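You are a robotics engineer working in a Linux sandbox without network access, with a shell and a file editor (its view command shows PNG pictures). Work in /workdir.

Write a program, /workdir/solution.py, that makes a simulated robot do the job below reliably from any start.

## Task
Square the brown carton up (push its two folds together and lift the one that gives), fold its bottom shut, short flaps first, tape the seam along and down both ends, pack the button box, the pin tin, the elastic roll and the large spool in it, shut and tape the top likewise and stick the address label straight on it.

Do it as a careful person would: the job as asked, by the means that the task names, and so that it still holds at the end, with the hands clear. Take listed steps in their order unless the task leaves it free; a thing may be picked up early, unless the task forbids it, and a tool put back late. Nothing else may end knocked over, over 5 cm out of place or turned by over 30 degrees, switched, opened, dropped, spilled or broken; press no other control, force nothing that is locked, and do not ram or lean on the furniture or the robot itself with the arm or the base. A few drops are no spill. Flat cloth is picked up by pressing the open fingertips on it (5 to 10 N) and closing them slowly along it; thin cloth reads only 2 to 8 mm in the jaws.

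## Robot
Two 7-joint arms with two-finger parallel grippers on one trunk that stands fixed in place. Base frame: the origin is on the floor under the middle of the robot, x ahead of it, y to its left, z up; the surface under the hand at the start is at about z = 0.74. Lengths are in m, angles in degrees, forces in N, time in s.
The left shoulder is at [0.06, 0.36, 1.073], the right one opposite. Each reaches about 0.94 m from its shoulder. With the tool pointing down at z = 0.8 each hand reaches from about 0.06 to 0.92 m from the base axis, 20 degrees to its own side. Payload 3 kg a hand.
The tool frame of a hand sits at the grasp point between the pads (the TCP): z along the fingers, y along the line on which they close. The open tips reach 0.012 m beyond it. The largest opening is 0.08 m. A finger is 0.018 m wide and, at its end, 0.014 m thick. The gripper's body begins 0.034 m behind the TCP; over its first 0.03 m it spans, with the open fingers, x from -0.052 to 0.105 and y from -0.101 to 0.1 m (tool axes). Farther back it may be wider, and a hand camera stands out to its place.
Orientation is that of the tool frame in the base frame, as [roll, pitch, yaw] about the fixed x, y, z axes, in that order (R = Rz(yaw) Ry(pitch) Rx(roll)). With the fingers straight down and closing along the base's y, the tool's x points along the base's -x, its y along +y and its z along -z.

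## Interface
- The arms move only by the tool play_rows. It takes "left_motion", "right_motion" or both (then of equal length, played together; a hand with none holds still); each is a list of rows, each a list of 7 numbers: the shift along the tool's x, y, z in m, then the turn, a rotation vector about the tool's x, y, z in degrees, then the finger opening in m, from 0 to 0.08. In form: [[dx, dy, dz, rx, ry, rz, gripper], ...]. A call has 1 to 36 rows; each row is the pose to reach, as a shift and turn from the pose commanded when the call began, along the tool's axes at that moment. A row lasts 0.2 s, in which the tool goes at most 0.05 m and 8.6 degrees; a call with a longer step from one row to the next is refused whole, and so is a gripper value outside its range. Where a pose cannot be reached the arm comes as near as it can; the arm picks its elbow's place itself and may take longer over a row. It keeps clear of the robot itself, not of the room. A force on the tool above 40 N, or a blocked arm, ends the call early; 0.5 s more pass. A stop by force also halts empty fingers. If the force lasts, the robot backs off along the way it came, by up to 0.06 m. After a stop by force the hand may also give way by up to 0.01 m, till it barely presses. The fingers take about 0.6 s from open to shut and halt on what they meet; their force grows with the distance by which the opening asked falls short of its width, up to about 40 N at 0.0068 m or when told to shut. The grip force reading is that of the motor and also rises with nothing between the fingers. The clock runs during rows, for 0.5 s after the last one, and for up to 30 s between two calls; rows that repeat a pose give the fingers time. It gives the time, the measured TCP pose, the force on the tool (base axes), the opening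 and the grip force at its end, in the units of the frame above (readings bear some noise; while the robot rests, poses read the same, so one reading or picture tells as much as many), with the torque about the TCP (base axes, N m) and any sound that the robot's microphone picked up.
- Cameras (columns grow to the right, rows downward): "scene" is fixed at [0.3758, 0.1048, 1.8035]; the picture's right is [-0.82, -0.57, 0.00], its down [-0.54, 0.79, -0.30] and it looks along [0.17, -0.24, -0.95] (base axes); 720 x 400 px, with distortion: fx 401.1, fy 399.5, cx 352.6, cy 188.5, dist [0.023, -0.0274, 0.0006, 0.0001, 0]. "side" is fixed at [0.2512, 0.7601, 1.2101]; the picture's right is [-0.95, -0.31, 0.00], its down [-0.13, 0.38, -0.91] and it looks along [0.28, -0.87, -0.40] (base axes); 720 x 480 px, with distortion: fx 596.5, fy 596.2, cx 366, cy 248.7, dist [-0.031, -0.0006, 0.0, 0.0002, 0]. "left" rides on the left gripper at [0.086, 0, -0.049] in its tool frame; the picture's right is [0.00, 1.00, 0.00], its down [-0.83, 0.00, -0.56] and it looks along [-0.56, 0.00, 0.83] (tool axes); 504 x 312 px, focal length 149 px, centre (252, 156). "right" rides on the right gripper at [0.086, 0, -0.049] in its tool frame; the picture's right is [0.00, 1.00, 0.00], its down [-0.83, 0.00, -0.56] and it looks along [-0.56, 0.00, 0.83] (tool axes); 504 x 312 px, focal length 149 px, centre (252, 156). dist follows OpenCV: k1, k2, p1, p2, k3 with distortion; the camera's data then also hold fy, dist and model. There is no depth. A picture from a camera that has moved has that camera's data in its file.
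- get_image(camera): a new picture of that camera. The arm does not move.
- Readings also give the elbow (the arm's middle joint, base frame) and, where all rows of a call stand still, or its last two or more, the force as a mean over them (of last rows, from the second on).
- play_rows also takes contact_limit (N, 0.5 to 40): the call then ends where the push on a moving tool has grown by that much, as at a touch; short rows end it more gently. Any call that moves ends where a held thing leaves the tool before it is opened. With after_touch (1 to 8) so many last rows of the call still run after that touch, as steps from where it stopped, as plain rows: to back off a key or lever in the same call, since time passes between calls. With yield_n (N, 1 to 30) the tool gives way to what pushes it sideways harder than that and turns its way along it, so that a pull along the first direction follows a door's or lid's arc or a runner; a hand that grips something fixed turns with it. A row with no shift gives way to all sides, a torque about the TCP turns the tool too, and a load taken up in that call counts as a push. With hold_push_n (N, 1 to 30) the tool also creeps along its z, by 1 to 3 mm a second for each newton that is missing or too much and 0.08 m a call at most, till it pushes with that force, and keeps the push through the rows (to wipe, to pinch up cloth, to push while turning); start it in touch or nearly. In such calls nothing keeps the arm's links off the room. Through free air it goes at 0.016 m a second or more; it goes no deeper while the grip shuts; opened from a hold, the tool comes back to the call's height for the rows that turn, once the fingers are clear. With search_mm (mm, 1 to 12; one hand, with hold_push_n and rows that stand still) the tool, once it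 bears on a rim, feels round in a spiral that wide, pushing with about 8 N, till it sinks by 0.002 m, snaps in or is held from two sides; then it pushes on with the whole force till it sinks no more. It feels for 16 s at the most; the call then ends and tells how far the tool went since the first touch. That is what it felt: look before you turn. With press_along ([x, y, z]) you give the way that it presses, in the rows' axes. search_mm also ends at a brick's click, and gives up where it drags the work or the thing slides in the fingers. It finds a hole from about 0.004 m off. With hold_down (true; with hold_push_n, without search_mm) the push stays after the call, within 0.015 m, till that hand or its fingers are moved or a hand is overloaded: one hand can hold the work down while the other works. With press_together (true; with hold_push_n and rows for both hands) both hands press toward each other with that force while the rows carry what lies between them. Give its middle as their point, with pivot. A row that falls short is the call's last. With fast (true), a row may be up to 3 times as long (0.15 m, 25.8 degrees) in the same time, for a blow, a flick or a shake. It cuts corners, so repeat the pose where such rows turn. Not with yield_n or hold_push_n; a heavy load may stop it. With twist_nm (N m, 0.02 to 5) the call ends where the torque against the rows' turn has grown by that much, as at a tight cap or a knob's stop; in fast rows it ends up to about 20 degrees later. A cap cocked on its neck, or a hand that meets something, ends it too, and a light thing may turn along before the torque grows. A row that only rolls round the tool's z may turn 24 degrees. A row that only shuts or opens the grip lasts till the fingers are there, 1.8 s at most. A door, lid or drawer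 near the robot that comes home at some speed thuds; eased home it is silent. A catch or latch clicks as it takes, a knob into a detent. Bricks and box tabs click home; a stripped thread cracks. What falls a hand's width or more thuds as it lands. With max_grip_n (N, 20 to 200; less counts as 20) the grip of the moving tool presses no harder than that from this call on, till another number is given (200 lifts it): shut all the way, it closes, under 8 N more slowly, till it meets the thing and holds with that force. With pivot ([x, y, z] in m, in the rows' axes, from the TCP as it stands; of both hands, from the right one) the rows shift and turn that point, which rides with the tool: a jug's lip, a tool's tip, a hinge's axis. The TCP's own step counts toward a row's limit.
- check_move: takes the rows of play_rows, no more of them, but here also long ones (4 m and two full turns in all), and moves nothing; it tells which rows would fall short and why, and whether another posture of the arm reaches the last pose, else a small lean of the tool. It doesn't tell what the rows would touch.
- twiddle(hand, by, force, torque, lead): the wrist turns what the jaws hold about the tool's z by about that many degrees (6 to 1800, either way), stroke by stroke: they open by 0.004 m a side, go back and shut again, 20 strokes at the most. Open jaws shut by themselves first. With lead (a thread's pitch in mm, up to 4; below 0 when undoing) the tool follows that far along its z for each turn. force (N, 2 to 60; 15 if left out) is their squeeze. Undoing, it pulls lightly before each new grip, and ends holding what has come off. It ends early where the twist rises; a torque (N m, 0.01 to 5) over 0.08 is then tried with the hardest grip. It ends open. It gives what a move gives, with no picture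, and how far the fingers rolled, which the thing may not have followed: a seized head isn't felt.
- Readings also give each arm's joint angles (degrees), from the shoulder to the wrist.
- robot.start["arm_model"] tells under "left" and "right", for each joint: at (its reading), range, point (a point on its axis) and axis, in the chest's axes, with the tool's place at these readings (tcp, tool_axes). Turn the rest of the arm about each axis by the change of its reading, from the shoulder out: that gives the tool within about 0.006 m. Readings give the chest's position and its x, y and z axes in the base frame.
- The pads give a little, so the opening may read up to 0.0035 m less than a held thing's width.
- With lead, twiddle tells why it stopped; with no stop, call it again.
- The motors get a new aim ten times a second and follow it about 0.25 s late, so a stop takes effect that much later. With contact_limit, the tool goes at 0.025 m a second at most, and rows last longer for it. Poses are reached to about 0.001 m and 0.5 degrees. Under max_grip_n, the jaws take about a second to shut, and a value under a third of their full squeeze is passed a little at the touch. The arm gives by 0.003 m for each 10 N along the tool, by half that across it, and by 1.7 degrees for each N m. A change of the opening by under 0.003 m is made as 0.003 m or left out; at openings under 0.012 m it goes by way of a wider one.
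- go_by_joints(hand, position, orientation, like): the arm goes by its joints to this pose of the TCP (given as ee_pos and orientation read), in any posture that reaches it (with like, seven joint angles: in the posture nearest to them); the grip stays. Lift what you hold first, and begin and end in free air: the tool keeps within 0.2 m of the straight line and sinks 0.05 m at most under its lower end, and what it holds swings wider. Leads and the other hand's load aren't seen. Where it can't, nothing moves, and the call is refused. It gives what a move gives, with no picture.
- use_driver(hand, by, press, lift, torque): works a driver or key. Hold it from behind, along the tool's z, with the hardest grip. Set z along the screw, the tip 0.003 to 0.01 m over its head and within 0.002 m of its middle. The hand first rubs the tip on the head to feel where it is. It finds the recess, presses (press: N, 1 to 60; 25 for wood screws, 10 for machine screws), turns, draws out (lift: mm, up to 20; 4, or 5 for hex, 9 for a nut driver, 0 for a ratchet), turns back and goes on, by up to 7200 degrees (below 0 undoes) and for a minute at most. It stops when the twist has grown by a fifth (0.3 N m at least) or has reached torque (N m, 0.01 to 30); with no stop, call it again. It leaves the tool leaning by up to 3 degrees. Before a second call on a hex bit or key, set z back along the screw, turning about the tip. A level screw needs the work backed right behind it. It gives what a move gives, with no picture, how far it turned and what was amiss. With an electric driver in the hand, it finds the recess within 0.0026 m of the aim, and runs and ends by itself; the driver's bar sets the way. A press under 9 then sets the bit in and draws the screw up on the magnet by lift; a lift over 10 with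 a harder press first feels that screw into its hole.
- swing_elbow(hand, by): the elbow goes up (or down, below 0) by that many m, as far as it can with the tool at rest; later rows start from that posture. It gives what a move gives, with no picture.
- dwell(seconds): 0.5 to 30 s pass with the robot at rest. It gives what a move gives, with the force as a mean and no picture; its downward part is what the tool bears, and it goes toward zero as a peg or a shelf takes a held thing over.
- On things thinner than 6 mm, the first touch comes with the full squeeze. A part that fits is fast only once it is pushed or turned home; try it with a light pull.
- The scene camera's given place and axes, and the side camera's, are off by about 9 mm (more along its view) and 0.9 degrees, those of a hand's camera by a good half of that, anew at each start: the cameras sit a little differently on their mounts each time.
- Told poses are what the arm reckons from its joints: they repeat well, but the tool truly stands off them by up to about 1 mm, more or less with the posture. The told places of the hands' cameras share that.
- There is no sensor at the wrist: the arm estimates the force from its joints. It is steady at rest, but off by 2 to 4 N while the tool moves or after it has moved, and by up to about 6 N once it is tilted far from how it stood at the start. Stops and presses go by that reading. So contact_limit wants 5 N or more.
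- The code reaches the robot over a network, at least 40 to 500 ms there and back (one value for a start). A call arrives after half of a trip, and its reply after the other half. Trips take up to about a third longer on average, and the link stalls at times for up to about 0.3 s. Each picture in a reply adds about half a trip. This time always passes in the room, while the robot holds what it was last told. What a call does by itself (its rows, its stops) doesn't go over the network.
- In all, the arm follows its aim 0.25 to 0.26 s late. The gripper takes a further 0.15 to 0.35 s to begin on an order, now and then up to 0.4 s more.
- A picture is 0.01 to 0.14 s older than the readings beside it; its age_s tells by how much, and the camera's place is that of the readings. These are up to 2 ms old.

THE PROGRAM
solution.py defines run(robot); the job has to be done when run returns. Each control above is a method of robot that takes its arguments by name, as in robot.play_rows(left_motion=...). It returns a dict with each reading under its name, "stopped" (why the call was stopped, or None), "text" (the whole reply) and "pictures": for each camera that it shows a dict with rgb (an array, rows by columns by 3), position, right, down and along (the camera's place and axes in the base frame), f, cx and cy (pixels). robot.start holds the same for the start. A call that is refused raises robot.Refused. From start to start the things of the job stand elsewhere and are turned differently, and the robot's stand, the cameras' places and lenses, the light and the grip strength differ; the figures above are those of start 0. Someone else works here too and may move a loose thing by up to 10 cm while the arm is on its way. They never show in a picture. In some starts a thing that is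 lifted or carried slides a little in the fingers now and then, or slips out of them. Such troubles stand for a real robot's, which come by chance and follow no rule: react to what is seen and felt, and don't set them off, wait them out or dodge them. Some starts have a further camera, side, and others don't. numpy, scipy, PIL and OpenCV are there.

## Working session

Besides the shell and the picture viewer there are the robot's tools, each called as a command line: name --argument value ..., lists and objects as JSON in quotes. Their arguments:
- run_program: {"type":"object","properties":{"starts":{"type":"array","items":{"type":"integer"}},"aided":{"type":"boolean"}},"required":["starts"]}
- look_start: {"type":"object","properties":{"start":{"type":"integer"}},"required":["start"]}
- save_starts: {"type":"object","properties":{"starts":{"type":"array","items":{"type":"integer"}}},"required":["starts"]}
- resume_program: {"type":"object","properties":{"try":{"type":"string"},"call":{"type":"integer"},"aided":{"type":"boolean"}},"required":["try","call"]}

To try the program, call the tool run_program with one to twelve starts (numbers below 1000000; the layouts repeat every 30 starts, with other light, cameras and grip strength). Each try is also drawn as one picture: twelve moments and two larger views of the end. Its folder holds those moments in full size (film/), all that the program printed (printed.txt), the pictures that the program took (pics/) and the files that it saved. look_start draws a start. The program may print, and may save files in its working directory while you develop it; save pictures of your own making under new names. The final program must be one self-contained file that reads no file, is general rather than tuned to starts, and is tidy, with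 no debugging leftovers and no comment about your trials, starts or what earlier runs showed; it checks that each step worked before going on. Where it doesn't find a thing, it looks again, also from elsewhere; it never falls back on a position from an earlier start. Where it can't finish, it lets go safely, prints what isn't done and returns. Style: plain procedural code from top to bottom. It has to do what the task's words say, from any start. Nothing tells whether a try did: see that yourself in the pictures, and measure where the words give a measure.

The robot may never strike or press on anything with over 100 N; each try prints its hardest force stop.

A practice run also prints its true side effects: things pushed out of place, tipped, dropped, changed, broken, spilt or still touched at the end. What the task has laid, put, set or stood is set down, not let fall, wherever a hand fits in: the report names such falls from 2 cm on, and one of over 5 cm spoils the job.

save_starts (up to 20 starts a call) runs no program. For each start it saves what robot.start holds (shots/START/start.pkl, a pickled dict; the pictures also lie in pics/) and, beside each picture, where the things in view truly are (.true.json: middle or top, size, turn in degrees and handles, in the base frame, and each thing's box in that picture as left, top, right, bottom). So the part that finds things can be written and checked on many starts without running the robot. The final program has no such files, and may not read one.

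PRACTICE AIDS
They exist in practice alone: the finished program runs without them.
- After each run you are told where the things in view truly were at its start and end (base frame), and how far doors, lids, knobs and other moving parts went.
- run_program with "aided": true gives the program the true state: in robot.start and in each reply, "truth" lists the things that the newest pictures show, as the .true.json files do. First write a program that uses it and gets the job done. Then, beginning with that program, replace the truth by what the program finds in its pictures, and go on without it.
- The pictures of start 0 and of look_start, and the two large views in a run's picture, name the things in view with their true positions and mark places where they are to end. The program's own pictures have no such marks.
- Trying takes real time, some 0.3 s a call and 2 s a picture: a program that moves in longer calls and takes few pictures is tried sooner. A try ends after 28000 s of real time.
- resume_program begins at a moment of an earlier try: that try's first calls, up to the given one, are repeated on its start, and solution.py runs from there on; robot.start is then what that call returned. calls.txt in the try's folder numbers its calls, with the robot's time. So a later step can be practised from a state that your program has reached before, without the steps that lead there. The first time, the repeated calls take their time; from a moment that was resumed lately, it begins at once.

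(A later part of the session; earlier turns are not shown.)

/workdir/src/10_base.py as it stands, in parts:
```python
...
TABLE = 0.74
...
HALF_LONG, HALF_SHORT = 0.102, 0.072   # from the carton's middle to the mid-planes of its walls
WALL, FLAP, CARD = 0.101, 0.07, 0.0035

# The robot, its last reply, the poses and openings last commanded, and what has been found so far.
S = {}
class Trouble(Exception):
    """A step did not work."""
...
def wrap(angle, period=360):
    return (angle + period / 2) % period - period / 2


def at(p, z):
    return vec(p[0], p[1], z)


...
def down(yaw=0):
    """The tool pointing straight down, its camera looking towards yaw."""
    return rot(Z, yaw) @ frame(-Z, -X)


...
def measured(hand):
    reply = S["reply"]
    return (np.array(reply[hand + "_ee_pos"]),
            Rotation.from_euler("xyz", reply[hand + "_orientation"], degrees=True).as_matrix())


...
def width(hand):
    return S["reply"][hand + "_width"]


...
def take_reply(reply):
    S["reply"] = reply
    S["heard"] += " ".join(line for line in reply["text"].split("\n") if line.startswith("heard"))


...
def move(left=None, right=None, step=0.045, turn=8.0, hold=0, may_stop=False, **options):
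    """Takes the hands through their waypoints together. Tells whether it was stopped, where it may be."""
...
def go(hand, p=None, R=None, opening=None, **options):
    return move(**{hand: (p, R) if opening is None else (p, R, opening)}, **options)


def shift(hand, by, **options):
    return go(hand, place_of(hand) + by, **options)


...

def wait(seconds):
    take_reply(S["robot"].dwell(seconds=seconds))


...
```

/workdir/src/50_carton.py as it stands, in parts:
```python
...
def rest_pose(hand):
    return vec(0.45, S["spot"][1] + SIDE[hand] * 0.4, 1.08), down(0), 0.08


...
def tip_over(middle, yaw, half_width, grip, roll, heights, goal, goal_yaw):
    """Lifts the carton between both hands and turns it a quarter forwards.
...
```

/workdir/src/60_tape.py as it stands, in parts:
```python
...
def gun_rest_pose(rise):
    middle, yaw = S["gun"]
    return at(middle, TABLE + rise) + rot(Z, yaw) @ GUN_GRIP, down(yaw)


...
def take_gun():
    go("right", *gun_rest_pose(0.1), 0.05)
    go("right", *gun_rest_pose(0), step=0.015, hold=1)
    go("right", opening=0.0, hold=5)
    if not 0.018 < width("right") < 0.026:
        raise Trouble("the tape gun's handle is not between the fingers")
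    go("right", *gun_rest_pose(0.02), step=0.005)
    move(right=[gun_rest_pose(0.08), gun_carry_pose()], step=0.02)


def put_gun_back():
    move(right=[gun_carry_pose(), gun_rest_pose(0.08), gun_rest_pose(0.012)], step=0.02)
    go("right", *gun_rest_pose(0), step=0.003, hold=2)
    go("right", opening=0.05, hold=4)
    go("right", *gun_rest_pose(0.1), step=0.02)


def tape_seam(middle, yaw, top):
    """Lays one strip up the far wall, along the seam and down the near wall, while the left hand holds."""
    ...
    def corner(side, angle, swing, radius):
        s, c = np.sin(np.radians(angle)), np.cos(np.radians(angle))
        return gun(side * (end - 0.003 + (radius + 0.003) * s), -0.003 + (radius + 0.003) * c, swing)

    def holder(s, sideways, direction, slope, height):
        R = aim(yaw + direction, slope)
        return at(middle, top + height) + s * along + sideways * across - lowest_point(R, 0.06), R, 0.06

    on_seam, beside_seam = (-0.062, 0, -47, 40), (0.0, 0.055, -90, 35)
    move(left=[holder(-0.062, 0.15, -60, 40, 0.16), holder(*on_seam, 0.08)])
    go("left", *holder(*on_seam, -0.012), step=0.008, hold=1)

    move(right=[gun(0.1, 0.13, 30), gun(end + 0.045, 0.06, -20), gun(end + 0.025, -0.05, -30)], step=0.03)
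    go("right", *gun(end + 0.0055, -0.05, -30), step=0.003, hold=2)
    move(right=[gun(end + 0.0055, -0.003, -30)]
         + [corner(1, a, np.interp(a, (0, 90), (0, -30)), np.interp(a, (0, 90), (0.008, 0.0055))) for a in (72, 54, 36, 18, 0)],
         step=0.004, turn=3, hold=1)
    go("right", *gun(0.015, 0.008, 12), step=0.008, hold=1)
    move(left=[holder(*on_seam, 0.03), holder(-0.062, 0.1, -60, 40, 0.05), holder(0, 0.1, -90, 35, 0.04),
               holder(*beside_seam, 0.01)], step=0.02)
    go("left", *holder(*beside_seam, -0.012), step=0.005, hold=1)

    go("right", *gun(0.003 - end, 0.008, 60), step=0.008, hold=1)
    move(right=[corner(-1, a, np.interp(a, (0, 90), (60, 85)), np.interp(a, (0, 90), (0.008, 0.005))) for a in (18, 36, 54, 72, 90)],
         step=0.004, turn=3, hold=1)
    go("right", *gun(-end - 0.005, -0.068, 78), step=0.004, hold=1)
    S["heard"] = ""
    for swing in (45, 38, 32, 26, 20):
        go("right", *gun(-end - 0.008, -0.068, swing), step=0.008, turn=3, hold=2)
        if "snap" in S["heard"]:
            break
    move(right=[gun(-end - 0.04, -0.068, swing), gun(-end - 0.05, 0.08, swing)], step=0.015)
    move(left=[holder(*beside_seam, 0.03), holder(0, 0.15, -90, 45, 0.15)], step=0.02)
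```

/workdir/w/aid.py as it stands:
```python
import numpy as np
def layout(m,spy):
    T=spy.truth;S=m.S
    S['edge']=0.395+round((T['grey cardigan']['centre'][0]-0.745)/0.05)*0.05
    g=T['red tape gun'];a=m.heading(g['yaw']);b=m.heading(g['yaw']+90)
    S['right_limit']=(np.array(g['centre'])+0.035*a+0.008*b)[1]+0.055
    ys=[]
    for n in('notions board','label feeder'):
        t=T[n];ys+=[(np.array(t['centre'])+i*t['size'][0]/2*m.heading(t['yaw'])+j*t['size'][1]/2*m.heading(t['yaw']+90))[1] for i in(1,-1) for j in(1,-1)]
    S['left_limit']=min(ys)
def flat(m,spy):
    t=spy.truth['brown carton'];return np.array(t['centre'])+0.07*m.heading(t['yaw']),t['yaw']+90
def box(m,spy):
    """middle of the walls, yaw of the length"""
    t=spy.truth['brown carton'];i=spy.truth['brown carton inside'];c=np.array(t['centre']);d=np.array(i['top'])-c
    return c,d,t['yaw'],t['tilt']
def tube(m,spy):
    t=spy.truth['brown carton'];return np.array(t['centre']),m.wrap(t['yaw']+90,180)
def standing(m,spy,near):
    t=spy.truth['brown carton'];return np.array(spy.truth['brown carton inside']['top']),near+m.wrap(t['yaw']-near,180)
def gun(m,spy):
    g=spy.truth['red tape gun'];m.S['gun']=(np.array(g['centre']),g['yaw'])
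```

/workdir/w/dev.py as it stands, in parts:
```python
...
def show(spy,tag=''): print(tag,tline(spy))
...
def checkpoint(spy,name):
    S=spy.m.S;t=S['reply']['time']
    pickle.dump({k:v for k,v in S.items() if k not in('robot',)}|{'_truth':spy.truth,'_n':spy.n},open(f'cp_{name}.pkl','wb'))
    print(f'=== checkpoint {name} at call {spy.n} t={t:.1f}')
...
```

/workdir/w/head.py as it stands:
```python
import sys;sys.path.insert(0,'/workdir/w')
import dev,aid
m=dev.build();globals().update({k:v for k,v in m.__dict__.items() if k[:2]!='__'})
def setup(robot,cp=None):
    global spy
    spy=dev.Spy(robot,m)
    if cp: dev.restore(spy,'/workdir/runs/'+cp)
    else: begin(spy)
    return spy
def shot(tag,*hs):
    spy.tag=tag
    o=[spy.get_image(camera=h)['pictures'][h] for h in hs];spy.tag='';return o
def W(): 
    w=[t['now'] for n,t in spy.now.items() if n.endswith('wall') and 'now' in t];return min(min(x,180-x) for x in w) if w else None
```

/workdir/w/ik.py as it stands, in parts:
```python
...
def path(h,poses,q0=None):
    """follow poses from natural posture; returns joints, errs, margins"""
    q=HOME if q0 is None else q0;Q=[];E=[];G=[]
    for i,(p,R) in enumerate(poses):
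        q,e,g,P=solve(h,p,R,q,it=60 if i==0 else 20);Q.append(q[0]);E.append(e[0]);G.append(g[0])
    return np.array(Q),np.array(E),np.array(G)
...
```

```bash
cd /workdir && cut -c1-290 runs/056_start0/log.txt | tail -n +9
```

```text
#39 t=98 crease_short_flaps:346 R[ 0.475 -0.136 0.896] F[ 0 -1 1] w22.1 j[ 27 4 1 143 0 33 29] e1.38 !! stopped in row 4 (right hand): the held thing left the tool; the commanded pose is now the measured one C[0.444,-0.227,0.861] -88/90 Bf=2 Bl=143 Br=52 Wb=93 Wl=87
#40 t=102 crease_short_flaps:347  C[0.444,-0.227,0.861] -88/90 Bf=2 Bl=143 Br=52 Wb=93 Wl=87
#41 t=104 crease_short_flaps:348 R[ 0.476 -0.138 0.896] F[-3 1 4] w42.2 j[ 27 4 1 143 -1 33 29] e1.38  C[0.445,-0.229,0.861] -88/90 Bf=2 Bl=131 Br=52 Wb=93 Wl=87
#42 t=105 crease_short_flaps:349 R[ 0.475 -0.138 0.973] F[ 0 0 -1] w42.2 j[ 27 -5 1 141 0 44 28] e1.39  C[0.444,-0.226,0.861] -88/90 Bl=104 Br=52 Wb=93 Wl=87 Wr=87
#43 t=108 crease_short_flaps:342 R[ 0.476 -0.319 0.972] F[-1 1 -1] w42.2 j[ 16 -14 -10 150 -4 44 8] e1.40  C[0.444,-0.226,0.861] -88/90 Bl=104 Br=52 Wb=93 Wl=87 Wr=87
#44 t=109 crease_short_flaps:343 R[ 0.476 -0.32 0.911] F[-1 0 6] w42.2 j[ 16 -6 -11 153 -2 33 7] e1.39  C[0.444,-0.23,0.861] -88/90 Bl=85 Br=108 Wb=93 Wr=87
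#45 t=111 crease_short_flaps:344 R[ 0.476 -0.319 0.895] F[0 0 6] w42.2 j[ 16 -3 -11 153 -1 30 6] e1.39  C[0.444,-0.23,0.861] -88/90 Bl=85 Br=130 Wb=93 Wr=87
#46 t=112 crease_short_flaps:346 R[ 0.475 -0.318 0.894] F[ 0 -2 3] w31.3 j[ 16 -3 -11 153 -1 30 6] e1.39  C[0.443,-0.23,0.861] -87/90 Bl=85 Br=134 Wb=93 Wr=87
#47 t=114 crease_short_flaps:346 R[ 0.475 -0.322 0.894] F[1 1 2] w22.4 j[ 16 -3 -11 153 -1 30 6] e1.39  C[0.443,-0.229,0.861] -87/90 Bl=85 Br=145 Wb=93 Wr=87
#48 t=118 crease_short_flaps:347  C[0.443,-0.229,0.861] -87/90 Bl=85 Br=145 Wb=93 Wr=87
#49 t=120 crease_short_flaps:348 R[ 0.476 -0.319 0.895] F[2 0 3] w42.2 j[ 16 -3 -11 153 0 30 6] e1.39  C[0.443,-0.228,0.861] -87/90 Bl=85 Br=132 Wb=93 Wr=87
#50 t=121 crease_short_flaps:349 R[ 0.475 -0.32 0.973] F[-1 0 -1] w42.2 j[ 15 -14 -10 150 -3 44 8] e1.40  C[0.441,-0.237,0.861] -86/90 Bl=85 Br=86 Wb=93 Wl=87 Wr=87
#51 t=125 swing_round:358 R[ 0.441 -0.238 1.027] F[0 1 1] w50.3 j[ 34 -24 -16 149 -8 54 -70] e1.39  C[0.427,-0.234,0.861] -91/90 Bl=85 Br=86 Wb=93 Wl=87 Wr=87
#52 t=126 swing_round:359 R[ 0.44 -0.238 0.967] F[-1 0 0] w50.3 j[ 35 -17 -18 154 -8 43 -70] e1.40  C[0.427,-0.234,0.861] -91/90 Bl=85 Br=86 Wb=93 Wl=87 Wr=87
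#53 t=129 swing_round:360 R[ 0.44 -0.238 0.968] F[-2 1 -1] w3.1 j[ 35 -17 -18 154 -8 43 -70] e1.40  C[0.44,-0.233,0.861] -86/90 Bl=85 Br=86 Wb=89 Wl=91 Wr=91
#54 t=135 swing_round:363 R[ 0.577 -0.129 0.968] F[0 0 1] w3.1 j[ 34 10 -10 122 2 48 19] e1.37  C[0.581,-0.128,0.862] -177/90 Bl=85 Br=86 Wb=93 Wl=87 Wr=87
#55 t=137 swing_round:364 R[ 0.577 -0.129 0.968] F[1 0 1] w40.1 j[ 34 10 -10 122 2 48 19] e1.37  C[0.581,-0.127,0.861] -177/90 Bl=85 Br=86 Wb=93 Wl=87 Wr=87
#56 t=138 swing_round:365 R[ 0.576 -0.129 1.027] F[0 0 0] w40.1 j[ 33 6 -10 118 1 56 20] e1.38  C[0.581,-0.127,0.861] -177/90 Bl=85 Br=86 Wb=93 Wl=87 Wr=87
#57 t=140 run:13 R[ 0.485 -0.2 1.119] F[0 1 0] w79.9 j[ 34 -19 -12 131 -4 67 24] e1.40  C[0.581,-0.127,0.861] -177/90 Bl=85 Br=86 Wb=93 Wl=87 Wr=87
#59 t=144 fold_pair:331 L[ 0.579 -0.091 0.975] F[-1 1 3] w0.0 j[ -3 30 44 112 67 25 -114] e1.32 R[ 0.59 -0.308 0.973] F[1 1 3] w0.0 j[ 105 -35 -109 125 26 55 -116] e1.32  C[0.581,-0.127,0.861] -177/90 Bl=85 Br=86 Wb=93 Wl=87 Wr=87
#60 t=152 fold_pair:332 L[ 0.584 -0.173 0.928] F[-2 1 14] w0.0 j[ 8 44 42 100 62 17 -111] e1.26 R[ 0.587 -0.225 0.927] F[ 0 2 24] w0.0 j[ 116 -40 -112 129 28 42 -116] e1.29  C[0.579,-0.129,0.861] -178/90 Bb=90 Bf=90 Bl=90 Br=90 Tb=2 Wb=91 Wl=89 Wr=89
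#61 t=154 fold_pair:332 L[ 0.584 -0.173 0.928] F[-2 1 14] w0.0 j[ 8 44 42 100 62 17 -111] e1.26 R[ 0.587 -0.225 0.927] F[ 0 1 23] w0.0 j[ 116 -40 -112 129 28 42 -116] e1.29  C[0.579,-0.129,0.861] -178/90 Bb=90 Bf=90 Bl=90 Br=90 Tb=2 Wb=91 Wl=89 Wr=89
#62 t=157 fold_pair:333 L[ 0.578 -0.07 1.064] F[0 0 2] w0.0 j[ -7 17 44 114 64 34 -104] e1.36 R[ 0.591 -0.328 1.064] F[1 2 3] w0.0 j[ 94 -28 -99 121 29 66 -112] e1.35  C[0.579,-0.128,0.861] -177/90 Bb=52 Bf=52 Bl=88 Br=88 Tb=2 Wb=91 Wl=89 Wr=89
#63 t=160 take_gun:386 R[ 0.576 -0.544 0.869] F[ 0 -1 1] w49.6 j[ 126 -22 -146 127 -20 36 -15] e1.34  C[0.579,-0.128,0.861] -177/90 Bb=52 Bf=52 Bl=88 Br=88 Wb=91 Wl=89 Wr=89
#64 t=163 take_gun:387 R[ 0.576 -0.544 0.768] F[-1 -1 -1] w49.6 j[ 123 -39 -146 123 -44 31 0] e1.27  C[0.579,-0.128,0.861] -177/90 Bb=52 Bf=52 Bl=88 Br=88 Tb=2 Wl=89 Wr=89
#65 t=165 take_gun:388 R[ 0.576 -0.544 0.768] F[-2 0 2] w21.8 j[ 123 -39 -146 123 -44 31 0] e1.27  C[0.579,-0.128,0.861] -177/90 Bb=52 Bf=52 Bl=88 Br=88 Tb=2 Wl=89 Wr=89
#66 t=166 take_gun:391 R[ 0.576 -0.544 0.788] F[ 1 0 -3] w21.8 j[ 120 -37 -143 124 -42 33 -1] e1.29  C[0.579,-0.128,0.861] -177/90 Bb=52 Bf=52 Bl=88 Br=88 Tb=2 Wl=89 Wr=89
#67 t=170 take_gun:392 R[ 0.536 -0.544 1.079] F[1 1 0] w21.8 j[ 89 -58 -112 97 26 106 -23] e1.22  C[0.579,-0.128,0.861] -177/90 Bb=52 Bf=52 Bl=88 Br=88 Wb=91 Wl=89 Wr=89
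#69 t=177 tape_seam:421 L[ 0.519 -0.2 1.01 ] F[0 2 2] w59.5 j[ 69 26 -13 114 34 -11 -200] e1.32  C[0.579,-0.128,0.861] -177/90 Bb=52 Bf=52 Bl=88 Br=88 Wb=91 Wl=89 Wr=89
#70 t=180 tape_seam:422 L[ 0.52 -0.202 0.928] F[-2 1 19] w59.5 j[ 61 36 -7 115 17 -21 -186] e1.28  C[0.579,-0.124,0.861] -177/90 Bb=90 Bf=90 Bl=90 Br=90 Wb=91 Wl=89 Wr=89
#71 t=186 tape_seam:424 R[ 0.831 -0.188 1.005] F[1 2 0] w21.8 j[ 155 -74 -130 52 43 79 100] e1.11  C[0.579,-0.124,0.861] -177/90 Bb=90 Bf=90 Bl=90 Br=90 Wb=91 Wl=89 Wr=89
#72 t=188 tape_seam:425 R[ 0.812 -0.189 1.004] F[4 1 1] w21.8 j[ 152 -69 -131 63 46 76 96] e1.14  C[0.579,-0.125,0.861] -177/90 Bb=90 Bf=90 Bl=90 Br=90 Wb=91 Wl=89 Wr=89
#73 t=196 tape_seam:426 R[ 0.74 -0.192 1.097] F[ 0 2 -2] w21.8 j[ 136 -52 -121 89 52 71 71] e1.24  C[0.579,-0.125,0.861] -177/90 Bb=90 Bf=90 Bl=90 Br=90 Wb=91 Wl=89 Wr=89
#74 t=198 tape_seam:426 R[ 0.718 -0.194 1.103] F[2 1 3] w21.8 j[ 131 -49 -118 95 53 70 64] e1.25  C[0.579,-0.125,0.861] -177/90 Bb=90 Bf=90 Bl=90 Br=90 Wb=91 Wl=89 Wr=89
#75 t=202 tape_seam:429 R[ 0.593 -0.2 1.107] F[0 1 8] w21.8 j[ 108 -34 -104 122 63 71 42] e1.32 !! heard: rip, rip, rip C[0.579,-0.125,0.861] -177/90 Bb=90 Bf=90 Bl=90 Br=90 Wb=91 Wl=89 Wr=89
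#76 t=206 tape_seam:431 L[ 0.581 -0.14 0.94 ] F[-1 1 2] w59.5 j[ -24 80 74 105 -63 18 -205] e1.10  C[0.579,-0.126,0.861] -177/90 Bb=90 Bf=90 Bl=90 Br=90 Tf=2 Wb=91 Wl=89 Wr=89
#77 t=208 tape_seam:433 L[ 0.581 -0.14 0.927] F[-1 0 24] w59.5 j[ -24 82 73 105 -64 17 -206] e1.10  C[0.579,-0.126,0.861] -177/90 Bb=90 Bf=90 Bl=90 Br=90 Tf=2 Wb=91 Wl=89 Wr=89
#78 t=215 tape_seam:435 R[ 0.343 -0.213 1.041] F[1 2 4] w22.1 j[ 51 -44 -68 169 56 65 -16] e1.32 !! heard: rip, rip, rip C[0.579,-0.125,0.861] -177/90 Bb=90 Bf=90 Bl=90 Br=90 Tf=3 Wb=91 Wl=89 Wr=89
#79 t=221 tape_seam:436 R[ 0.295 -0.215 0.961] F[-5 2 10] w22.1 j[ 60 -42 -88 174 48 59 -55] e1.31  C[0.579,-0.125,0.861] -177/90 Bb=90 Bf=90 Bl=90 Br=90 Tf=2 Wb=91 Wl=89 Wr=89
#80 t=224 tape_seam:438 R[ 0.301 -0.214 0.919] F[-14 -1 16] w28.6 j[ 76 -42 -104 170 48 56 -59] e1.29  C[0.586,-0.115,0.861] -176/90 Bb=90 Bf=90 Bl=90 Br=90 Tf=9 Wb=91 Wl=89 Wr=89
#81 t=228 tape_seam:441 R[ 0.367 -0.212 0.998] F[ 0 0 -1] w22.4 j[ 68 -35 -83 163 60 66 -11] e1.34  C[0.612,-0.102,0.858] -171/89 Bb=90 Bf=90 Bl=90 Br=90 Tf=18 Wb=91 Wl=89 Wr=89
#82 t=230 tape_seam:441 R[ 0.387 -0.21 1.01 ] F[0 1 0] w22.4 j[ 70 -34 -82 160 61 67 -3] e1.34  C[0.612,-0.102,0.858] -171/89 Bb=90 Bf=90 Bl=90 Br=90 Tf=18 Wb=91 Wl=89 Wr=89
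#83 t=231 tape_seam:441 R[ 0.405 -0.21 1.017] F[-1 1 1] w22.1 j[ 73 -32 -84 157 63 69 4] e1.34  C[0.612,-0.102,0.858] -171/89 Bb=90 Bf=90 Bl=90 Br=90 Tf=18 Wb=91 Wl=89 Wr=89
#84 t=233 tape_seam:441 R[ 0.422 -0.209 1.023] F[0 3 0] w22.1 j[ 76 -31 -85 154 64 70 11] e1.35  C[0.612,-0.102,0.858] -171/89 Bb=90 Bf=90 Bl=90 Br=90 Tf=18 Wb=91 Wl=89 Wr=89
#85 t=235 tape_seam:441 R[ 0.442 -0.208 1.027] F[ 0 2 -1] w22.1 j[ 81 -30 -89 150 65 71 17] e1.35  C[0.612,-0.102,0.858] -171/89 Bb=90 Bf=90 Bl=90 Br=90 Tf=18 Wb=91 Wl=89 Wr=89
#86 t=238 tape_seam:444 R[ 0.4 -0.21 1.175] F[1 2 0] w22.1 j[ 49 -47 -51 156 62 68 42] e1.33 !! heard: snap C[0.612,-0.102,0.858] -171/89 Bb=90 Bf=90 Bl=90 Br=90 Tf=18 Wb=91 Wl=89 Wr=89
#87 t=241 tape_seam:445 L[ 0.575 -0.048 1.08 ] F[-1 0 1] w59.5 j[ -42 68 91 115 -52 39 -204] e1.19  C[0.614,-0.12,0.861] -171/90 Bb=90 Bf=90 Bl=90 Br=90 Tf=6 Wb=91 Wl=89 Wr=89
```

```bash
cd /workdir && ls runs/056_start0/film; python3 w/mont.py w/a.png 2 1.3 runs/056_start0/film/*0[89]*.png runs/056_start0/p068*.png runs/056_start0/p058*.png 2>&1 | tail -3; cat w/mont.py; cat w/ik.py
```

```text
00_71s.png
01_84s.png
02_90s.png
03_102s.png
04_118s.png
05_135s.png
06_144s.png
07_160s.png
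08_180s.png
09_208s.png
10_221s.png
11_241s.png
import sys,cv2,numpy as np
# usage: mont.py out ncols scale files...
out=sys.argv[1];nc=int(sys.argv[2]);sc=float(sys.argv[3])
ims=[]
for f in sys.argv[4:]:
    crop=None
    if '@' in f:
        f,c=f.split('@');crop=[int(v) for v in c.split(',')]
    im=cv2.imread(f)
    if crop: im=im[crop[1]:crop[3],crop[0]:crop[2]]
    im=cv2.resize(im,None,fx=sc,fy=sc,interpolation=cv2.INTER_CUBIC if sc>1 else cv2.INTER_AREA)
    cv2.putText(im,f.split('/')[-1][:-4],(3,14),0,0.5,(0,255,255),1)
    ims.append(im)
H=max(i.shape[0] for i in ims);W=max(i.shape[1] for i in ims)
nr=(len(ims)+nc-1)//nc
M=np.zeros((nr*H,nc*W,3),np.uint8)
for k,i in enumerate(ims): M[k//nc*H:k//nc*H+i.shape[0],k%nc*W:k%nc*W+i.shape[1]]=i
cv2.imwrite(out,M)
import numpy as np,pickle
from scipy.spatial.transform import Rotation as Rot
_s=pickle.load(open('/workdir/shots/0/start.pkl','rb'));AM=_s['arm_model'];CH=np.array([0,0,1.073])
M={h:{k:np.array(v,float) for k,v in AM[h].items()} for h in AM}
def _rot(a,t):
    K=np.array([[0,-a[2],a[1]],[a[2],0,-a[0]],[-a[1],a[0],0]])
    return np.eye(3)+np.sin(t)[:,None,None]*K+(1-np.cos(t))[:,None,None]*(K@K)
def fk(h,q):
    """q (N,7) deg -> p,R,points,axes"""
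    m=M[h];q=np.atleast_2d(q);N=len(q);R=np.tile(np.eye(3),(N,1,1));t=np.zeros((N,3));P=[];A=[]
    for i in range(7):
        a=m['axis'][i]/np.linalg.norm(m['axis'][i]);p=m['point'][i]
        P.append(R@p+t+CH);A.append(R@a)
        Ri=_rot(a,np.radians(q[:,i]-m['at'][i]))
        t=t+np.einsum('nij,nj->ni',R,p-Ri@p);R=R@Ri
    return R@m['tcp']+t+CH,R@m['tool_axes'].T,np.stack(P,1),np.stack(A,1)
def solve(h,p,R,q,it=60,bias=0.3):
    m=M[h];lo,hi=m['range'].T;q=np.array(np.atleast_2d(q),float);mid=(lo+hi)/2;half=(hi-lo)/2
    for k in range(it):
        pp,RR,P,A=fk(h,q)
        e=np.c_[p-pp,0.3*Rot.from_matrix(R@RR.transpose(0,2,1)).as_rotvec()]
        J=np.concatenate([np.cross(A,pp[:,None]-P),0.3*A],2).transpose(0,2,1)
        Ji=J.transpose(0,2,1)@np.linalg.inv(J@J.transpose(0,2,1)+1e-4*np.eye(6))
        dq=np.einsum('nij,nj->ni',Ji,e)
        if k<it-8:
            n=-bias*((q-mid)/half)**5;n[:,2]-=bias*0.15*np.radians(q[:,2])
            dq+=n-np.einsum('nij,nj->ni',Ji@J,n)
        dq*=np.minimum(1,0.4/np.abs(dq).max(1,keepdims=True).clip(1e-9))
        q=np.clip(q+np.degrees(dq),lo,hi)
    pp,RR,P,A=fk(h,q)
    err=np.linalg.norm(np.c_[p-pp,0.3*Rot.from_matrix(R@RR.transpose(0,2,1)).as_rotvec()],axis=1)
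    return q,err,np.minimum(q-lo,hi-q).min(1),P
HOME=np.array([10,15,0,120,0,45,0.])
def path(h,poses,q0=None):
    """follow poses from natural posture; returns joints, errs, margins"""
    q=HOME if q0 is None else q0;Q=[];E=[];G=[]
    for i,(p,R) in enumerate(poses):
        q,e,g,P=solve(h,p,R,q,it=60 if i==0 else 20);Q.append(q[0]);E.append(e[0]);G.append(g[0])
    return np.array(Q),np.array(E),np.array(G)
def allsol(h,p,R,n=40,seed=0):
    lo,hi=M[h]['range'].T;rg=np.random.default_rng(seed);q=rg.uniform(lo,hi,(n,7));q[:,:3]=rg.uniform([-60,-30,-60],[60,60,60],(n,3))
    q,e,g,P=solve(h,p,R,q,it=100);ok=e<0.002;o=[]
    for i in np.argsort(-g):
        if ok[i] and all(np.abs(q[i]-x).max()>25 for x,_,_ in o): o.append((q[i],g[i],P[i]))
    return o
```

View /workdir/runs/056_start0/film.png

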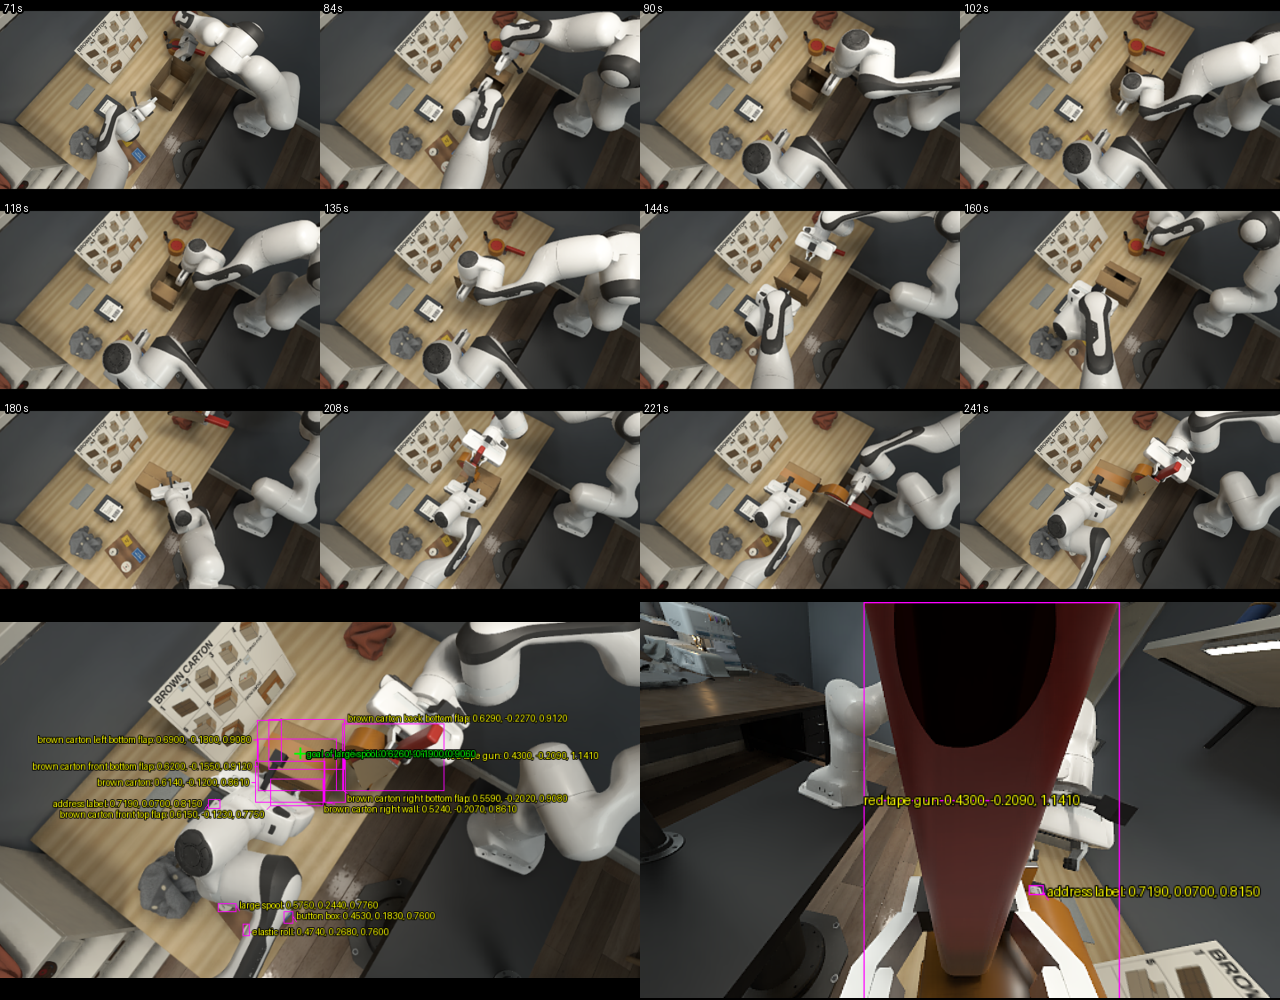

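```bash
cd /workdir && python3 - <<'E'
s=open('src/10_base.py').read()
s=s.replace('''def wait(seconds):''','''def reach(hand, p, R, posture=HOME):
    """Goes through free air by the joints, so that the arm ends near a known posture."""
    orientation = Rotation.from_matrix(R).as_euler("xyz", degrees=True)
    try:
        take_reply(S["robot"].go_by_joints(hand=hand, position=p.tolist(), orientation=orientation.tolist(),
                                           like=list(posture)))
    except S["robot"].Refused:
        go(hand, p, R)
    else:
        S["pose"][hand] = measured(hand)
        if S["reply"]["stopped"]:
            raise Trouble(S["reply"]["stopped"])


def wait(seconds):''')
s=s.replace('''WALL, FLAP, CARD = 0.101, 0.07, 0.0035
''','''WALL, FLAP, CARD = 0.101, 0.07, 0.0035
HOME = (0, 5, 0, 125, 0, 50, 0)          # joint angles with the elbow up and the tool down
''')
open('src/10_base.py','w').write(s)
s=open('src/60_tape.py').read()
s=s.replace('''    go("right", *gun_rest_pose(0.1), 0.05)
''','''    reach("right", *gun_rest_pose(0.25))
    go("right", *gun_rest_pose(0.1), 0.05)
''')
a=s.index('    move(left=[holder(-0.062, 0.15');b=s.index('    S["heard"] = ""')
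s=s[:a]+'''    reach("left", *holder(-0.062, 0.12, -47, 40, 0.2)[:2], (41, 34, -2, 111, 126, 19, -2))
    go("left", *holder(*on_seam, 0.08))
    go("left", *holder(*on_seam, -0.012), step=0.008, hold=1)

    move(right=[gun(0.1, 0.13, 30), gun(end + 0.045, 0.06, -20), gun(end + 0.025, -0.055, -30)], step=0.03)
    go("right", *gun(end + 0.001, -0.055, -30), step=0.003, hold=2)
    go("right", *gun(end + 0.001, -0.008, -30), step=0.004, hold=1)
    move(right=[corner(1, a, np.interp(a, (0, 90), (0, -30)), np.interp(a, (0, 90), (0.008, 0.005))) for a in (72, 54, 36, 18, 0)],
         step=0.004, turn=4, hold=1)
    go("right", *gun(0.015, 0.008, 12), step=0.008, hold=1)

    move(left=[holder(*on_seam, 0.03), holder(-0.062, 0.1, -60, 40, 0.05), holder(0, 0.1, -90, 35, 0.04),
               holder(*beside_seam, 0.01)], step=0.02)
    go("left", *holder(*beside_seam, -0.01), step=0.005, hold=1)

    go("right", *gun(0.003 - end, 0.008, 55), step=0.008, hold=1)
    move(right=[corner(-1, a, 55 + a / 3, 0.014) for a in (30, 60, 90)] + [gun(-end - 0.014, -0.011, 85)],
         step=0.005, turn=4, hold=1)
    go("right", *gun(-end - 0.005, -0.011, 85), step=0.003, hold=1)
    go("right", *gun(-end - 0.005, -0.068, 80), step=0.004, hold=1)
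'''+s[b:]
open('src/60_tape.py','w').write(s)
E
cat > src/70_pack.py <<'E'
# ---------------------------------------------------------------- packing

BOARD_TOP = TABLE + 0.008


def pack(hand, middle, yaw, size, grip_height, goal, goal_yaw):
    """Takes a thing from above, the fingers closing across the heading yaw, and lets it into the carton."""
    R = down(wrap(yaw, 180))
    move(**{hand: [(at(middle, 0.98), R, 0.08), (at(middle, BOARD_TOP + grip_height + 0.05), R, min(size + 0.024, 0.08))]})
    go(hand, at(middle, BOARD_TOP + grip_height), step=0.012, hold=1)
    go(hand, opening=0.0, hold=5)
    if abs(width(hand) - size) > 0.007:
        raise Trouble("missed")
    shift(hand, 0.02 * Z, step=0.006)
    move(**{hand: [(at(middle, 1.0), R), (at(goal, 1.0), down(goal_yaw))]}, step=0.03)
    go(hand, at(goal, 0.887), step=0.015, hold=2)
    go(hand, opening=size + 0.012, hold=4)
    go(hand, at(goal, 1.0))
E
cat >> w/aid.py <<'E'
def walls(m,spy):
    """middle of the walls from the front wall and the carton's middle axis"""
    T=spy.now
    for a,b in(('left wall','right wall'),):
        if 'brown carton '+a in T and 'brown carton '+b in T: return (np.array(T['brown carton '+a]['centre'])+T['brown carton '+b]['centre'])/2
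    return (np.array(T['brown carton']['centre'])+T['brown carton back wall']['centre'])/2
E
cat > solution.py <<'E'
import sys;sys.path.insert(0,'/workdir/w')
from head import *
def run(robot):
    spy=setup(robot,'056_start0/cp_folded.pkl')
    aid.gun(m,spy);take_gun();dev.checkpoint(spy,'gun')
    c,yaw=aid.standing(m,spy,0);print(c,yaw)
    tape_seam(c,yaw,0.914);dev.show(spy);dev.checkpoint(spy,'taped')
    put_gun_back();dev.checkpoint(spy,'back')
    reach('left',*rest_pose('left')[:2])
    c,yaw=aid.standing(m,spy,0);print(c,yaw)
    reach('right',at(c,1.1)-0.15*X,down(0));go('right',opening=0.08);shot('taped','right')
    reach('right',*rest_pose('right')[:2])
    tip_over(c,yaw,0.0737,(-0.02,0.02),-25,(0.1205,0.172,0.104),S['spot'],0);dev.show(spy);dev.checkpoint(spy,'flip2')
    shot('flip2','left','right','side');print(spy.now.keys())
E
```

```text
(no output)
```

resume_program --try "056_start0" --call 62 --aided true

```text
start 0: the program ran to its end; ended at 285 s after 47 calls; force stops 0; side effects: none; picture: runs/057_start0/film.png
truly, at the start (base frame, m): brown carton middle [0.58, -0.15, 0.742], turned -90.0 degrees; button box middle [0.453, 0.183, 0.76], turned -11.0 degrees; brown carton inside top [0.535, -0.15, 0.813], turned -90.0 degrees; pin tin middle [0.554, 0.158, 0.758], turned -19.0 degrees; elastic roll middle [0.474, 0.268, 0.76], turned -14.0 degrees; large spool middle [0.575, 0.244, 0.776], turned -14.0 degrees; address label middle [0.719, 0.07, 0.815], turned -90.0 degrees; notions board middle [0.514, 0.213, 0.744], turned -14.0 degrees; grey cardigan middle [0.745, 0.309, 0.768], its own corners (two of the hem, then the upper outer ends) [[0.753, 0.383, 0.743], [0.815, 0.23, 0.743], [0.744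, 0.255, 0.745], [0.688, 0.311, 0.742]], the middle of its top edge [0.802, 0.337, 0.742], 16% lying open; brown carton back top flap middle [0.666, -0.29, 0.751], turned to 0.0 degrees (shut 90.0, open 0.0); brown carton back wall middle [0.58, -0.29, 0.751], turned to 178.0 degrees (shut 90.0, open 0.0); brown carton back bottom flap middle [0.494, -0.29, 0.751], turned to 0.0 degrees (shut 90.0, open 0.0); label feeder middle [0.745, 0.07, 0.777], turned -90.0 degrees; brown carton front top flap middle [0.666, -0.15, 0.742], turned to 0.0 degrees (shut 90.0, open 0.0); brown carton left top flap middle [0.662, -0.12, 0.748], turned to 0.0 degrees (shut 90.0, open 0.0); brown carton left wall middle [0.58, -0.12, 0.748], turned to 2.0 degrees (shut 90.0, open 0.0)
truly, at the end (base frame, m): brown carton middle [0.513, -0.158, 0.844], turned -91.0 degrees; button box middle [0.453, 0.183, 0.76], turned -11.0 degrees; brown carton inside top [0.556, -0.231, 0.842], turned -91.0 degrees; pin tin middle [0.554, 0.158, 0.758], turned -19.0 degrees; elastic roll middle [0.474, 0.268, 0.76], turned -14.0 degrees; large spool middle [0.575, 0.244, 0.776], turned -14.0 degrees; address label middle [0.719, 0.07, 0.815], turned -90.0 degrees; brown carton right wall middle [0.512, -0.232, 0.945], turned to 88.7 degrees (shut 90.0, open 0.0); brown carton right bottom flap middle [0.559, -0.233, 0.91], turned to 90.0 degrees (shut 90.0, open 0.0); brown carton back wall middle [0.51, -0.302, 0.843], turned to 91.3 degrees (shut 90.0, open 0.0); brown carton right top flap middle [0.429, -0.23, 0.945], turned to -0.0 degrees (shut 90.0, open 0.0); brown carton back bottom flap middle [0.562, -0.267, 0.844], turned to 90.1 degrees (shut 90.0, open 0.0); brown carton front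 bottom flap middle [0.563, -0.195, 0.843], turned to 90.3 degrees (shut 90.0, open 0.0); brown carton front top flap middle [0.427, -0.157, 0.844], turned to 0.9 degrees (shut 90.0, open 0.0); brown carton back top flap middle [0.424, -0.299, 0.843], turned to 0.7 degrees (shut 90.0, open 0.0); brown carton left wall middle [0.512, -0.228, 0.742], turned to 88.7 degrees (shut 90.0, open 0.0)
truly, parts that move: brown carton back top flap turns from 90 (shut) to 0 (open) degrees: 0 at the start, 0 to 2.2 on the way, 0.7 at the end; brown carton back wall turns from 90 (shut) to 0 (open) degrees: 178 at the start, 89.1 to 178 on the way, 91.3 at the end; brown carton back bottom flap turns from 90 (shut) to 0 (open) degrees: 0 at the start, -0.2 to 90.4 on the way, 90.1 at the end; brown carton front top flap turns from 90 (shut) to 0 (open) degrees: 0 at the start, -0.4 to 2.8 on the way, 0.9 at the end; brown carton left top flap turns from 90 (shut) to 0 (open) degrees: 0 at the start, 0 to 0 on the way, 0 at the end; brown carton left wall turns from 90 (shut) to 0 (open) degrees: 2 at the start, 2 to 90.9 on the way, 88.7 at the end; brown carton left bottom flap turns from 90 (shut) to 0 (open) degrees: 0 at the start, 0 to 143.3 on the way, 90 at the end; brown carton right bottom flap turns from 90 (shut) to 0 (open) degrees: -0 at the start, -0 to 145 on the way, 90 at the end
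=== checkpoint gun at call 68 t=172.4
[ 0.583 -0.2    0.906] 3.0
 C[0.605,-0.124,0.861] -173/90 Bb=90 Bf=90 Bl=90 Br=90 Wb=91 Wl=89 Wr=89
=== checkpoint taped at call 89 t=243.3
=== checkpoint back at call 93 t=256.4
[ 0.614 -0.195  0.906] 7.0
 C[0.513,-0.158,0.844] -91/91 Bb=90 Bf=90 Bl=90 Br=90 Wb=91 Wr=89
=== checkpoint flip2 at call 106 t=284.9
dict_keys(['brown carton', 'button box', 'brown carton inside', 'pin tin', 'elastic roll', 'large spool', 'address label', 'brown carton right wall', 'brown carton right bottom flap', 'brown carton back wall', 'brown carton right top flap', 'brown carton back bottom flap', 'brown carton front bottom flap', 'brown carton front top flap', 'brown carton back top flap', 'brown carton left bottom flap'])
```

```bash
cd /workdir && cut -c1-290 runs/057_start0/log.txt | sed 's/Bb=90 Bf=90 Bl=90 Br=90//; s/W[blr]=[0-9]*//g'
```

```text
#63 t=162 reach:187 R[ 0.576 -0.544 1.019] F[0 0 0] w0.0 j[-27 3 8 123 0 54 -29] e1.38  C[0.579,-0.128,0.861] -177/90 Bb=52 Bf=52 Bl=88 Br=88   
#64 t=163 take_gun:402 R[ 0.576 -0.544 0.869] F[0 0 1] w49.6 j[-26 18 6 128 -3 34 -27] e1.35  C[0.579,-0.128,0.861] -177/90 Bb=52 Bf=52 Bl=88 Br=88   
#65 t=165 take_gun:403 R[ 0.575 -0.543 0.769] F[-1 1 2] w49.6 j[-26 32 6 126 -8 23 -24] e1.30  C[0.579,-0.128,0.861] -177/90 Bb=52 Bf=52 Bl=88 Br=88 Tb=2  
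#66 t=167 take_gun:404 R[ 0.575 -0.543 0.769] F[0 0 0] w21.8 j[-26 32 6 126 -8 23 -24] e1.30  C[0.579,-0.128,0.861] -177/90 Bb=52 Bf=52 Bl=88 Br=88 Tb=2  
#67 t=169 take_gun:407 R[ 0.575 -0.544 0.789] F[ 0 1 -4] w21.8 j[-26 29 6 126 -7 26 -24] e1.31  C[0.579,-0.128,0.861] -177/90 Bb=52 Bf=52 Bl=88 Br=88 Tb=2  
#68 t=172 take_gun:408 R[ 0.536 -0.544 1.08 ] F[ 0 0 -1] w21.8 j[-56 34 19 93 49 124 -43] e1.29  C[0.579,-0.128,0.861] -177/90 Bb=52 Bf=52 Bl=88 Br=88   
#69 t=176 reach:187 L[ 0.513 -0.081 1.128] F[-2 1 3] w0.0 j[ 17 12 35 99 153 -23 25] e1.37  C[0.579,-0.128,0.861] -177/90 Bb=52 Bf=52 Bl=88 Br=88   
#70 t=178 tape_seam:438 L[ 0.518 -0.201 1.009] F[0 2 2] w59.5 j[ 55 32 5 88 127 -17 59] e1.30  C[0.579,-0.128,0.861] -177/90 Bb=52 Bf=52 Bl=88 Br=88   
#71 t=181 tape_seam:439 L[ 0.518 -0.201 0.928] F[-1 2 24] w59.5 j[ 80 41 -25 93 134 -2 68] e1.27  C[0.579,-0.124,0.861] -177/90    
#72 t=187 tape_seam:441 R[ 0.831 -0.187 0.999] F[0 1 1] w21.8 j[-15 68 25 50 66 87 96] e1.12  C[0.579,-0.124,0.861] -177/90    
#73 t=190 tape_seam:442 R[ 0.81 -0.189 0.999] F[ 7 2 -1] w21.8 j[-18 61 26 63 67 84 89] e1.16  C[0.578,-0.124,0.861] -177/90    
#74 t=193 tape_seam:443 R[ 0.809 -0.189 1.046] F[ 6 1 -2] w22.1 j[-18 57 27 65 68 85 93] e1.19 !! heard: rip, rip C[0.577,-0.124,0.862] -177/90    
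#75 t=200 tape_seam:444 R[ 0.718 -0.192 1.103] F[2 2 2] w21.8 j[-28 35 32 94 73 84 57] e1.29 !! heard: rip C[0.578,-0.124,0.861] -177/90    
#76 t=204 tape_seam:446 R[ 0.594 -0.199 1.109] F[1 1 8] w21.8 j[-37 14 33 121 80 90 36] e1.36 !! heard: rip, rip C[0.578,-0.124,0.861] -177/90 Bb=90 Bf=90 Bl=91 Br=91   
#77 t=208 tape_seam:448 L[ 0.579 -0.14 0.938] F[-1 1 3] w59.5 j[ 55 32 -18 104 94 44 61] e1.30  C[0.578,-0.124,0.861] -177/90  Tf=3   
#78 t=209 tape_seam:450 L[ 0.58 -0.141 0.928] F[-1 1 19] w59.5 j[ 54 33 -18 103 96 44 59] e1.29  C[0.578,-0.124,0.861] -177/90  Tf=3   
#79 t=216 tape_seam:452 R[ 0.354 -0.212 1.054] F[1 2 2] w22.1 j[-41 -20 27 164 80 108 -23] e1.40 !! heard: rip, rip, rip, rip C[0.578,-0.124,0.861] -177/90  Tf=3   
#80 t=223 tape_seam:453 R[ 0.288 -0.216 0.954] F[ 1 1 -1] w21.8 j[-41 -4 25 171 72 96 -73] e1.39  C[0.578,-0.124,0.861] -177/90  Tf=3   
#81 t=224 tape_seam:455 R[ 0.295 -0.215 0.954] F[-6 0 1] w21.8 j[-41 -4 26 170 73 96 -72] e1.39 !! heard: rip C[0.582,-0.125,0.861] -176/90  Tf=3   
#82 t=227 tape_seam:456 R[ 0.3 -0.215 0.912] F[-3 1 0] w21.8 j[-40 10 25 166 71 88 -73] e1.37 !! heard: rip C[0.582,-0.125,0.861] -175/90  Tf=2   
#83 t=231 tape_seam:459 R[ 0.367 -0.212 0.999] F[-1 0 1] w21.8 j[-38 -5 26 160 77 98 -22] e1.39  C[0.585,-0.125,0.861] -175/90  Tf=2   
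#84 t=232 tape_seam:459 R[ 0.386 -0.21 1.01 ] F[-2 2 2] w21.8 j[-37 -5 26 158 78 98 -12] e1.39  C[0.585,-0.125,0.861] -175/90  Tf=2   
#85 t=234 tape_seam:459 R[ 0.402 -0.209 1.019] F[-8 1 3] w21.8 j[-37 -4 26 155 79 98 -4] e1.39  C[0.589,-0.125,0.861] -174/90  Tf=2   
#86 t=236 tape_seam:459 R[ 0.42 -0.208 1.025] F[-9 0 5] w21.8 j[-36 -2 26 152 79 98 4] e1.39  C[0.596,-0.125,0.861] -173/90  Tf=2   
#87 t=237 tape_seam:459 R[ 0.439 -0.206 1.03 ] F[-8 0 9] w21.8 j[-36 0 26 149 79 97 11] e1.39  C[0.605,-0.124,0.861] -173/90    
#88 t=241 tape_seam:462 R[ 0.399 -0.209 1.177] F[ 0 1 -1] w21.8 j[-39 -30 23 154 86 114 32] e1.39 !! heard: snap C[0.605,-0.124,0.861] -173/90    
#89 t=243 tape_seam:463 L[ 0.575 -0.048 1.079] F[0 1 1] w59.5 j[ 56 10 -25 114 62 46 85] e1.37  C[0.605,-0.124,0.861] -173/90    
#90 t=251 put_gun_back:412 R[ 0.575 -0.544 0.781] F[-2 0 -2] w21.8 j[-22 30 2 126 -3 24 -27] e1.31  C[0.605,-0.124,0.861] -173/90   
#91 t=253 put_gun_back:413 R[ 0.575 -0.544 0.769] F[ 0 0 -3] w21.8 j[-22 32 2 126 -3 23 -27] e1.30  C[0.605,-0.124,0.861] -173/90   
#92 t=255 put_gun_back:414 R[ 0.575 -0.544 0.769] F[ 2 -1 -1] w50.0 j[-22 32 2 126 -3 23 -27] e1.30  C[0.605,-0.124,0.861] -173/90   
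#93 t=256 put_gun_back:415 R[ 0.575 -0.543 0.868] F[ 0 -1 0] w50.0 j[-22 18 3 128 -2 34 -28] e1.35  C[0.605,-0.124,0.861] -173/90    
#94 t=259 reach:187 L[0.45 0.17 1.08] F[0 0 0] w59.5 j[ 18 -20 7 139 3 62 23] e1.40  C[0.605,-0.124,0.861] -173/90 Bb=90 Br=90  
#95 t=261 reach:187 R[ 0.464 -0.195 1.1 ] F[ 1 -1 0] w50.0 j[ 22 -21 0 136 0 64 22] e1.40  C[0.605,-0.124,0.861] -173/90    
#96 t=262 run:11 R[ 0.464 -0.195 1.1 ] F[1 0 0] w79.9 j[ 22 -21 0 136 0 65 22] e1.40  C[0.605,-0.124,0.861] -173/90    
#98 t=265 reach:187 R[ 0.451 -0.629 1.08 ] F[0 1 0] w79.9 j[-16 -14 -17 132 -4 61 -31] e1.40  C[0.605,-0.124,0.861] -173/90 Bf=90 Br=90 
#99 t=271 tip_over:313 L[ 0.585 -0.085 0.904] F[-2 1 3] w29.6 j[ 20 33 13 113 120 50 0] e1.29 R[ 0.61 -0.309 0.905] F[0 3 3] w29.9 j[ -8 33 -8 113 72 91 6] e1.29  C[0.605,-0.124,0.861] -173/90    
#100 t=272 tip_over:315 L[ 0.586 -0.098 0.875] F[0 1 4] w29.6 j[ 21 38 13 110 121 50 -2] e1.27 R[ 0.608 -0.297 0.876] F[0 2 3] w29.9 j[ -8 36 -7 113 74 90 4] e1.28  C[0.605,-0.124,0.861] -173/90    
#101 t=274 tip_over:316 L[ 0.589 -0.11 0.875] F[-3 10 5] w29.6 j[ 22 39 14 108 122 49 -2] e1.27 R[ 0.607 -0.285 0.876] F[ 1 -8 3] w29.9 j[ -7 35 -6 114 74 88 4] e1.28  C[0.606,-0.124,0.861] -173/90    
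#102 t=275 tip_over:317 L[ 0.589 -0.11 0.883] F[-2 10 1] w29.6 j[ 23 38 12 109 122 49 -1] e1.27 R[ 0.606 -0.284 0.885] F[ 0 -7 3] w29.9 j[ -7 34 -6 114 74 88 5] e1.29  C[0.606,-0.124,0.87] -173/90    
#103 t=280 tip_over:318 L[ 0.528 -0.142 0.868] F[ 0 10 4] w29.6 j[ 17 46 18 104 96 65 96] e1.24 R[ 0.524 -0.317 0.87 ] F[ 1 -6 4] w29.9 j[ -7 37 -13 116 64 103 86] e1.28  C[0.515,-0.157,0.853] -92/91    
#104 t=281 tip_over:322 L[ 0.528 -0.143 0.859] F[ 0 11 5] w29.6 j[ 17 47 18 103 96 65 95] e1.23 R[ 0.524 -0.318 0.861] F[ 1 -8 3] w29.9 j[ -7 38 -12 116 64 103 85] e1.27  C[0.515,-0.158,0.844] -92/91    
#105 t=283 tip_over:323 L[ 0.526 -0.13 0.86 ] F[-1 0 2] w29.6 j[ 16 46 18 105 95 66 94] e1.24 R[ 0.524 -0.33 0.861] F[2 2 3] w29.9 j[ -8 39 -13 115 63 104 85] e1.27  C[0.513,-0.158,0.844] -91/91    
#106 t=285 tip_over:324 L[ 0.527 -0.091 1. ] F[-2 -1 3] w29.6 j[ 11 25 19 115 93 69 105] e1.33 R[ 0.524 -0.368 1.001] F[2 1 4] w29.9 j[-10 23 -16 117 60 112 96] e1.33  C[0.513,-0.158,0.844] -91/91   
```

```bash
cd /workdir && ls runs/057_start0/*.png; python3 w/mont.py w/a.png 2 1.3 runs/057_start0/p097*.png runs/057_start0/p107*.png runs/057_start0/p108*.png runs/057_start0/p109*.png@200,150,700,460
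```

```text
runs/057_start0/film.png
runs/057_start0/p097_r_taped.png
runs/057_start0/p107_l_flip2.png
runs/057_start0/p108_r_flip2.png
runs/057_start0/p109_s_flip2.png[ WARN:0@0.021] global loadsave.cpp:275 findDecoder imread_('runs/057_start0/p109*.png'): can't open/read file: check file path/integrity
Traceback (most recent call last):
  File "/workdir/w/mont.py", line 10, in <module>
    if crop: im=im[crop[1]:crop[3],crop[0]:crop[2]]
                ~~^^^^^^^^^^^^^^^^^^^^^^^^^^^^^^^^^
TypeError: 'NoneType' object is not subscriptable
```

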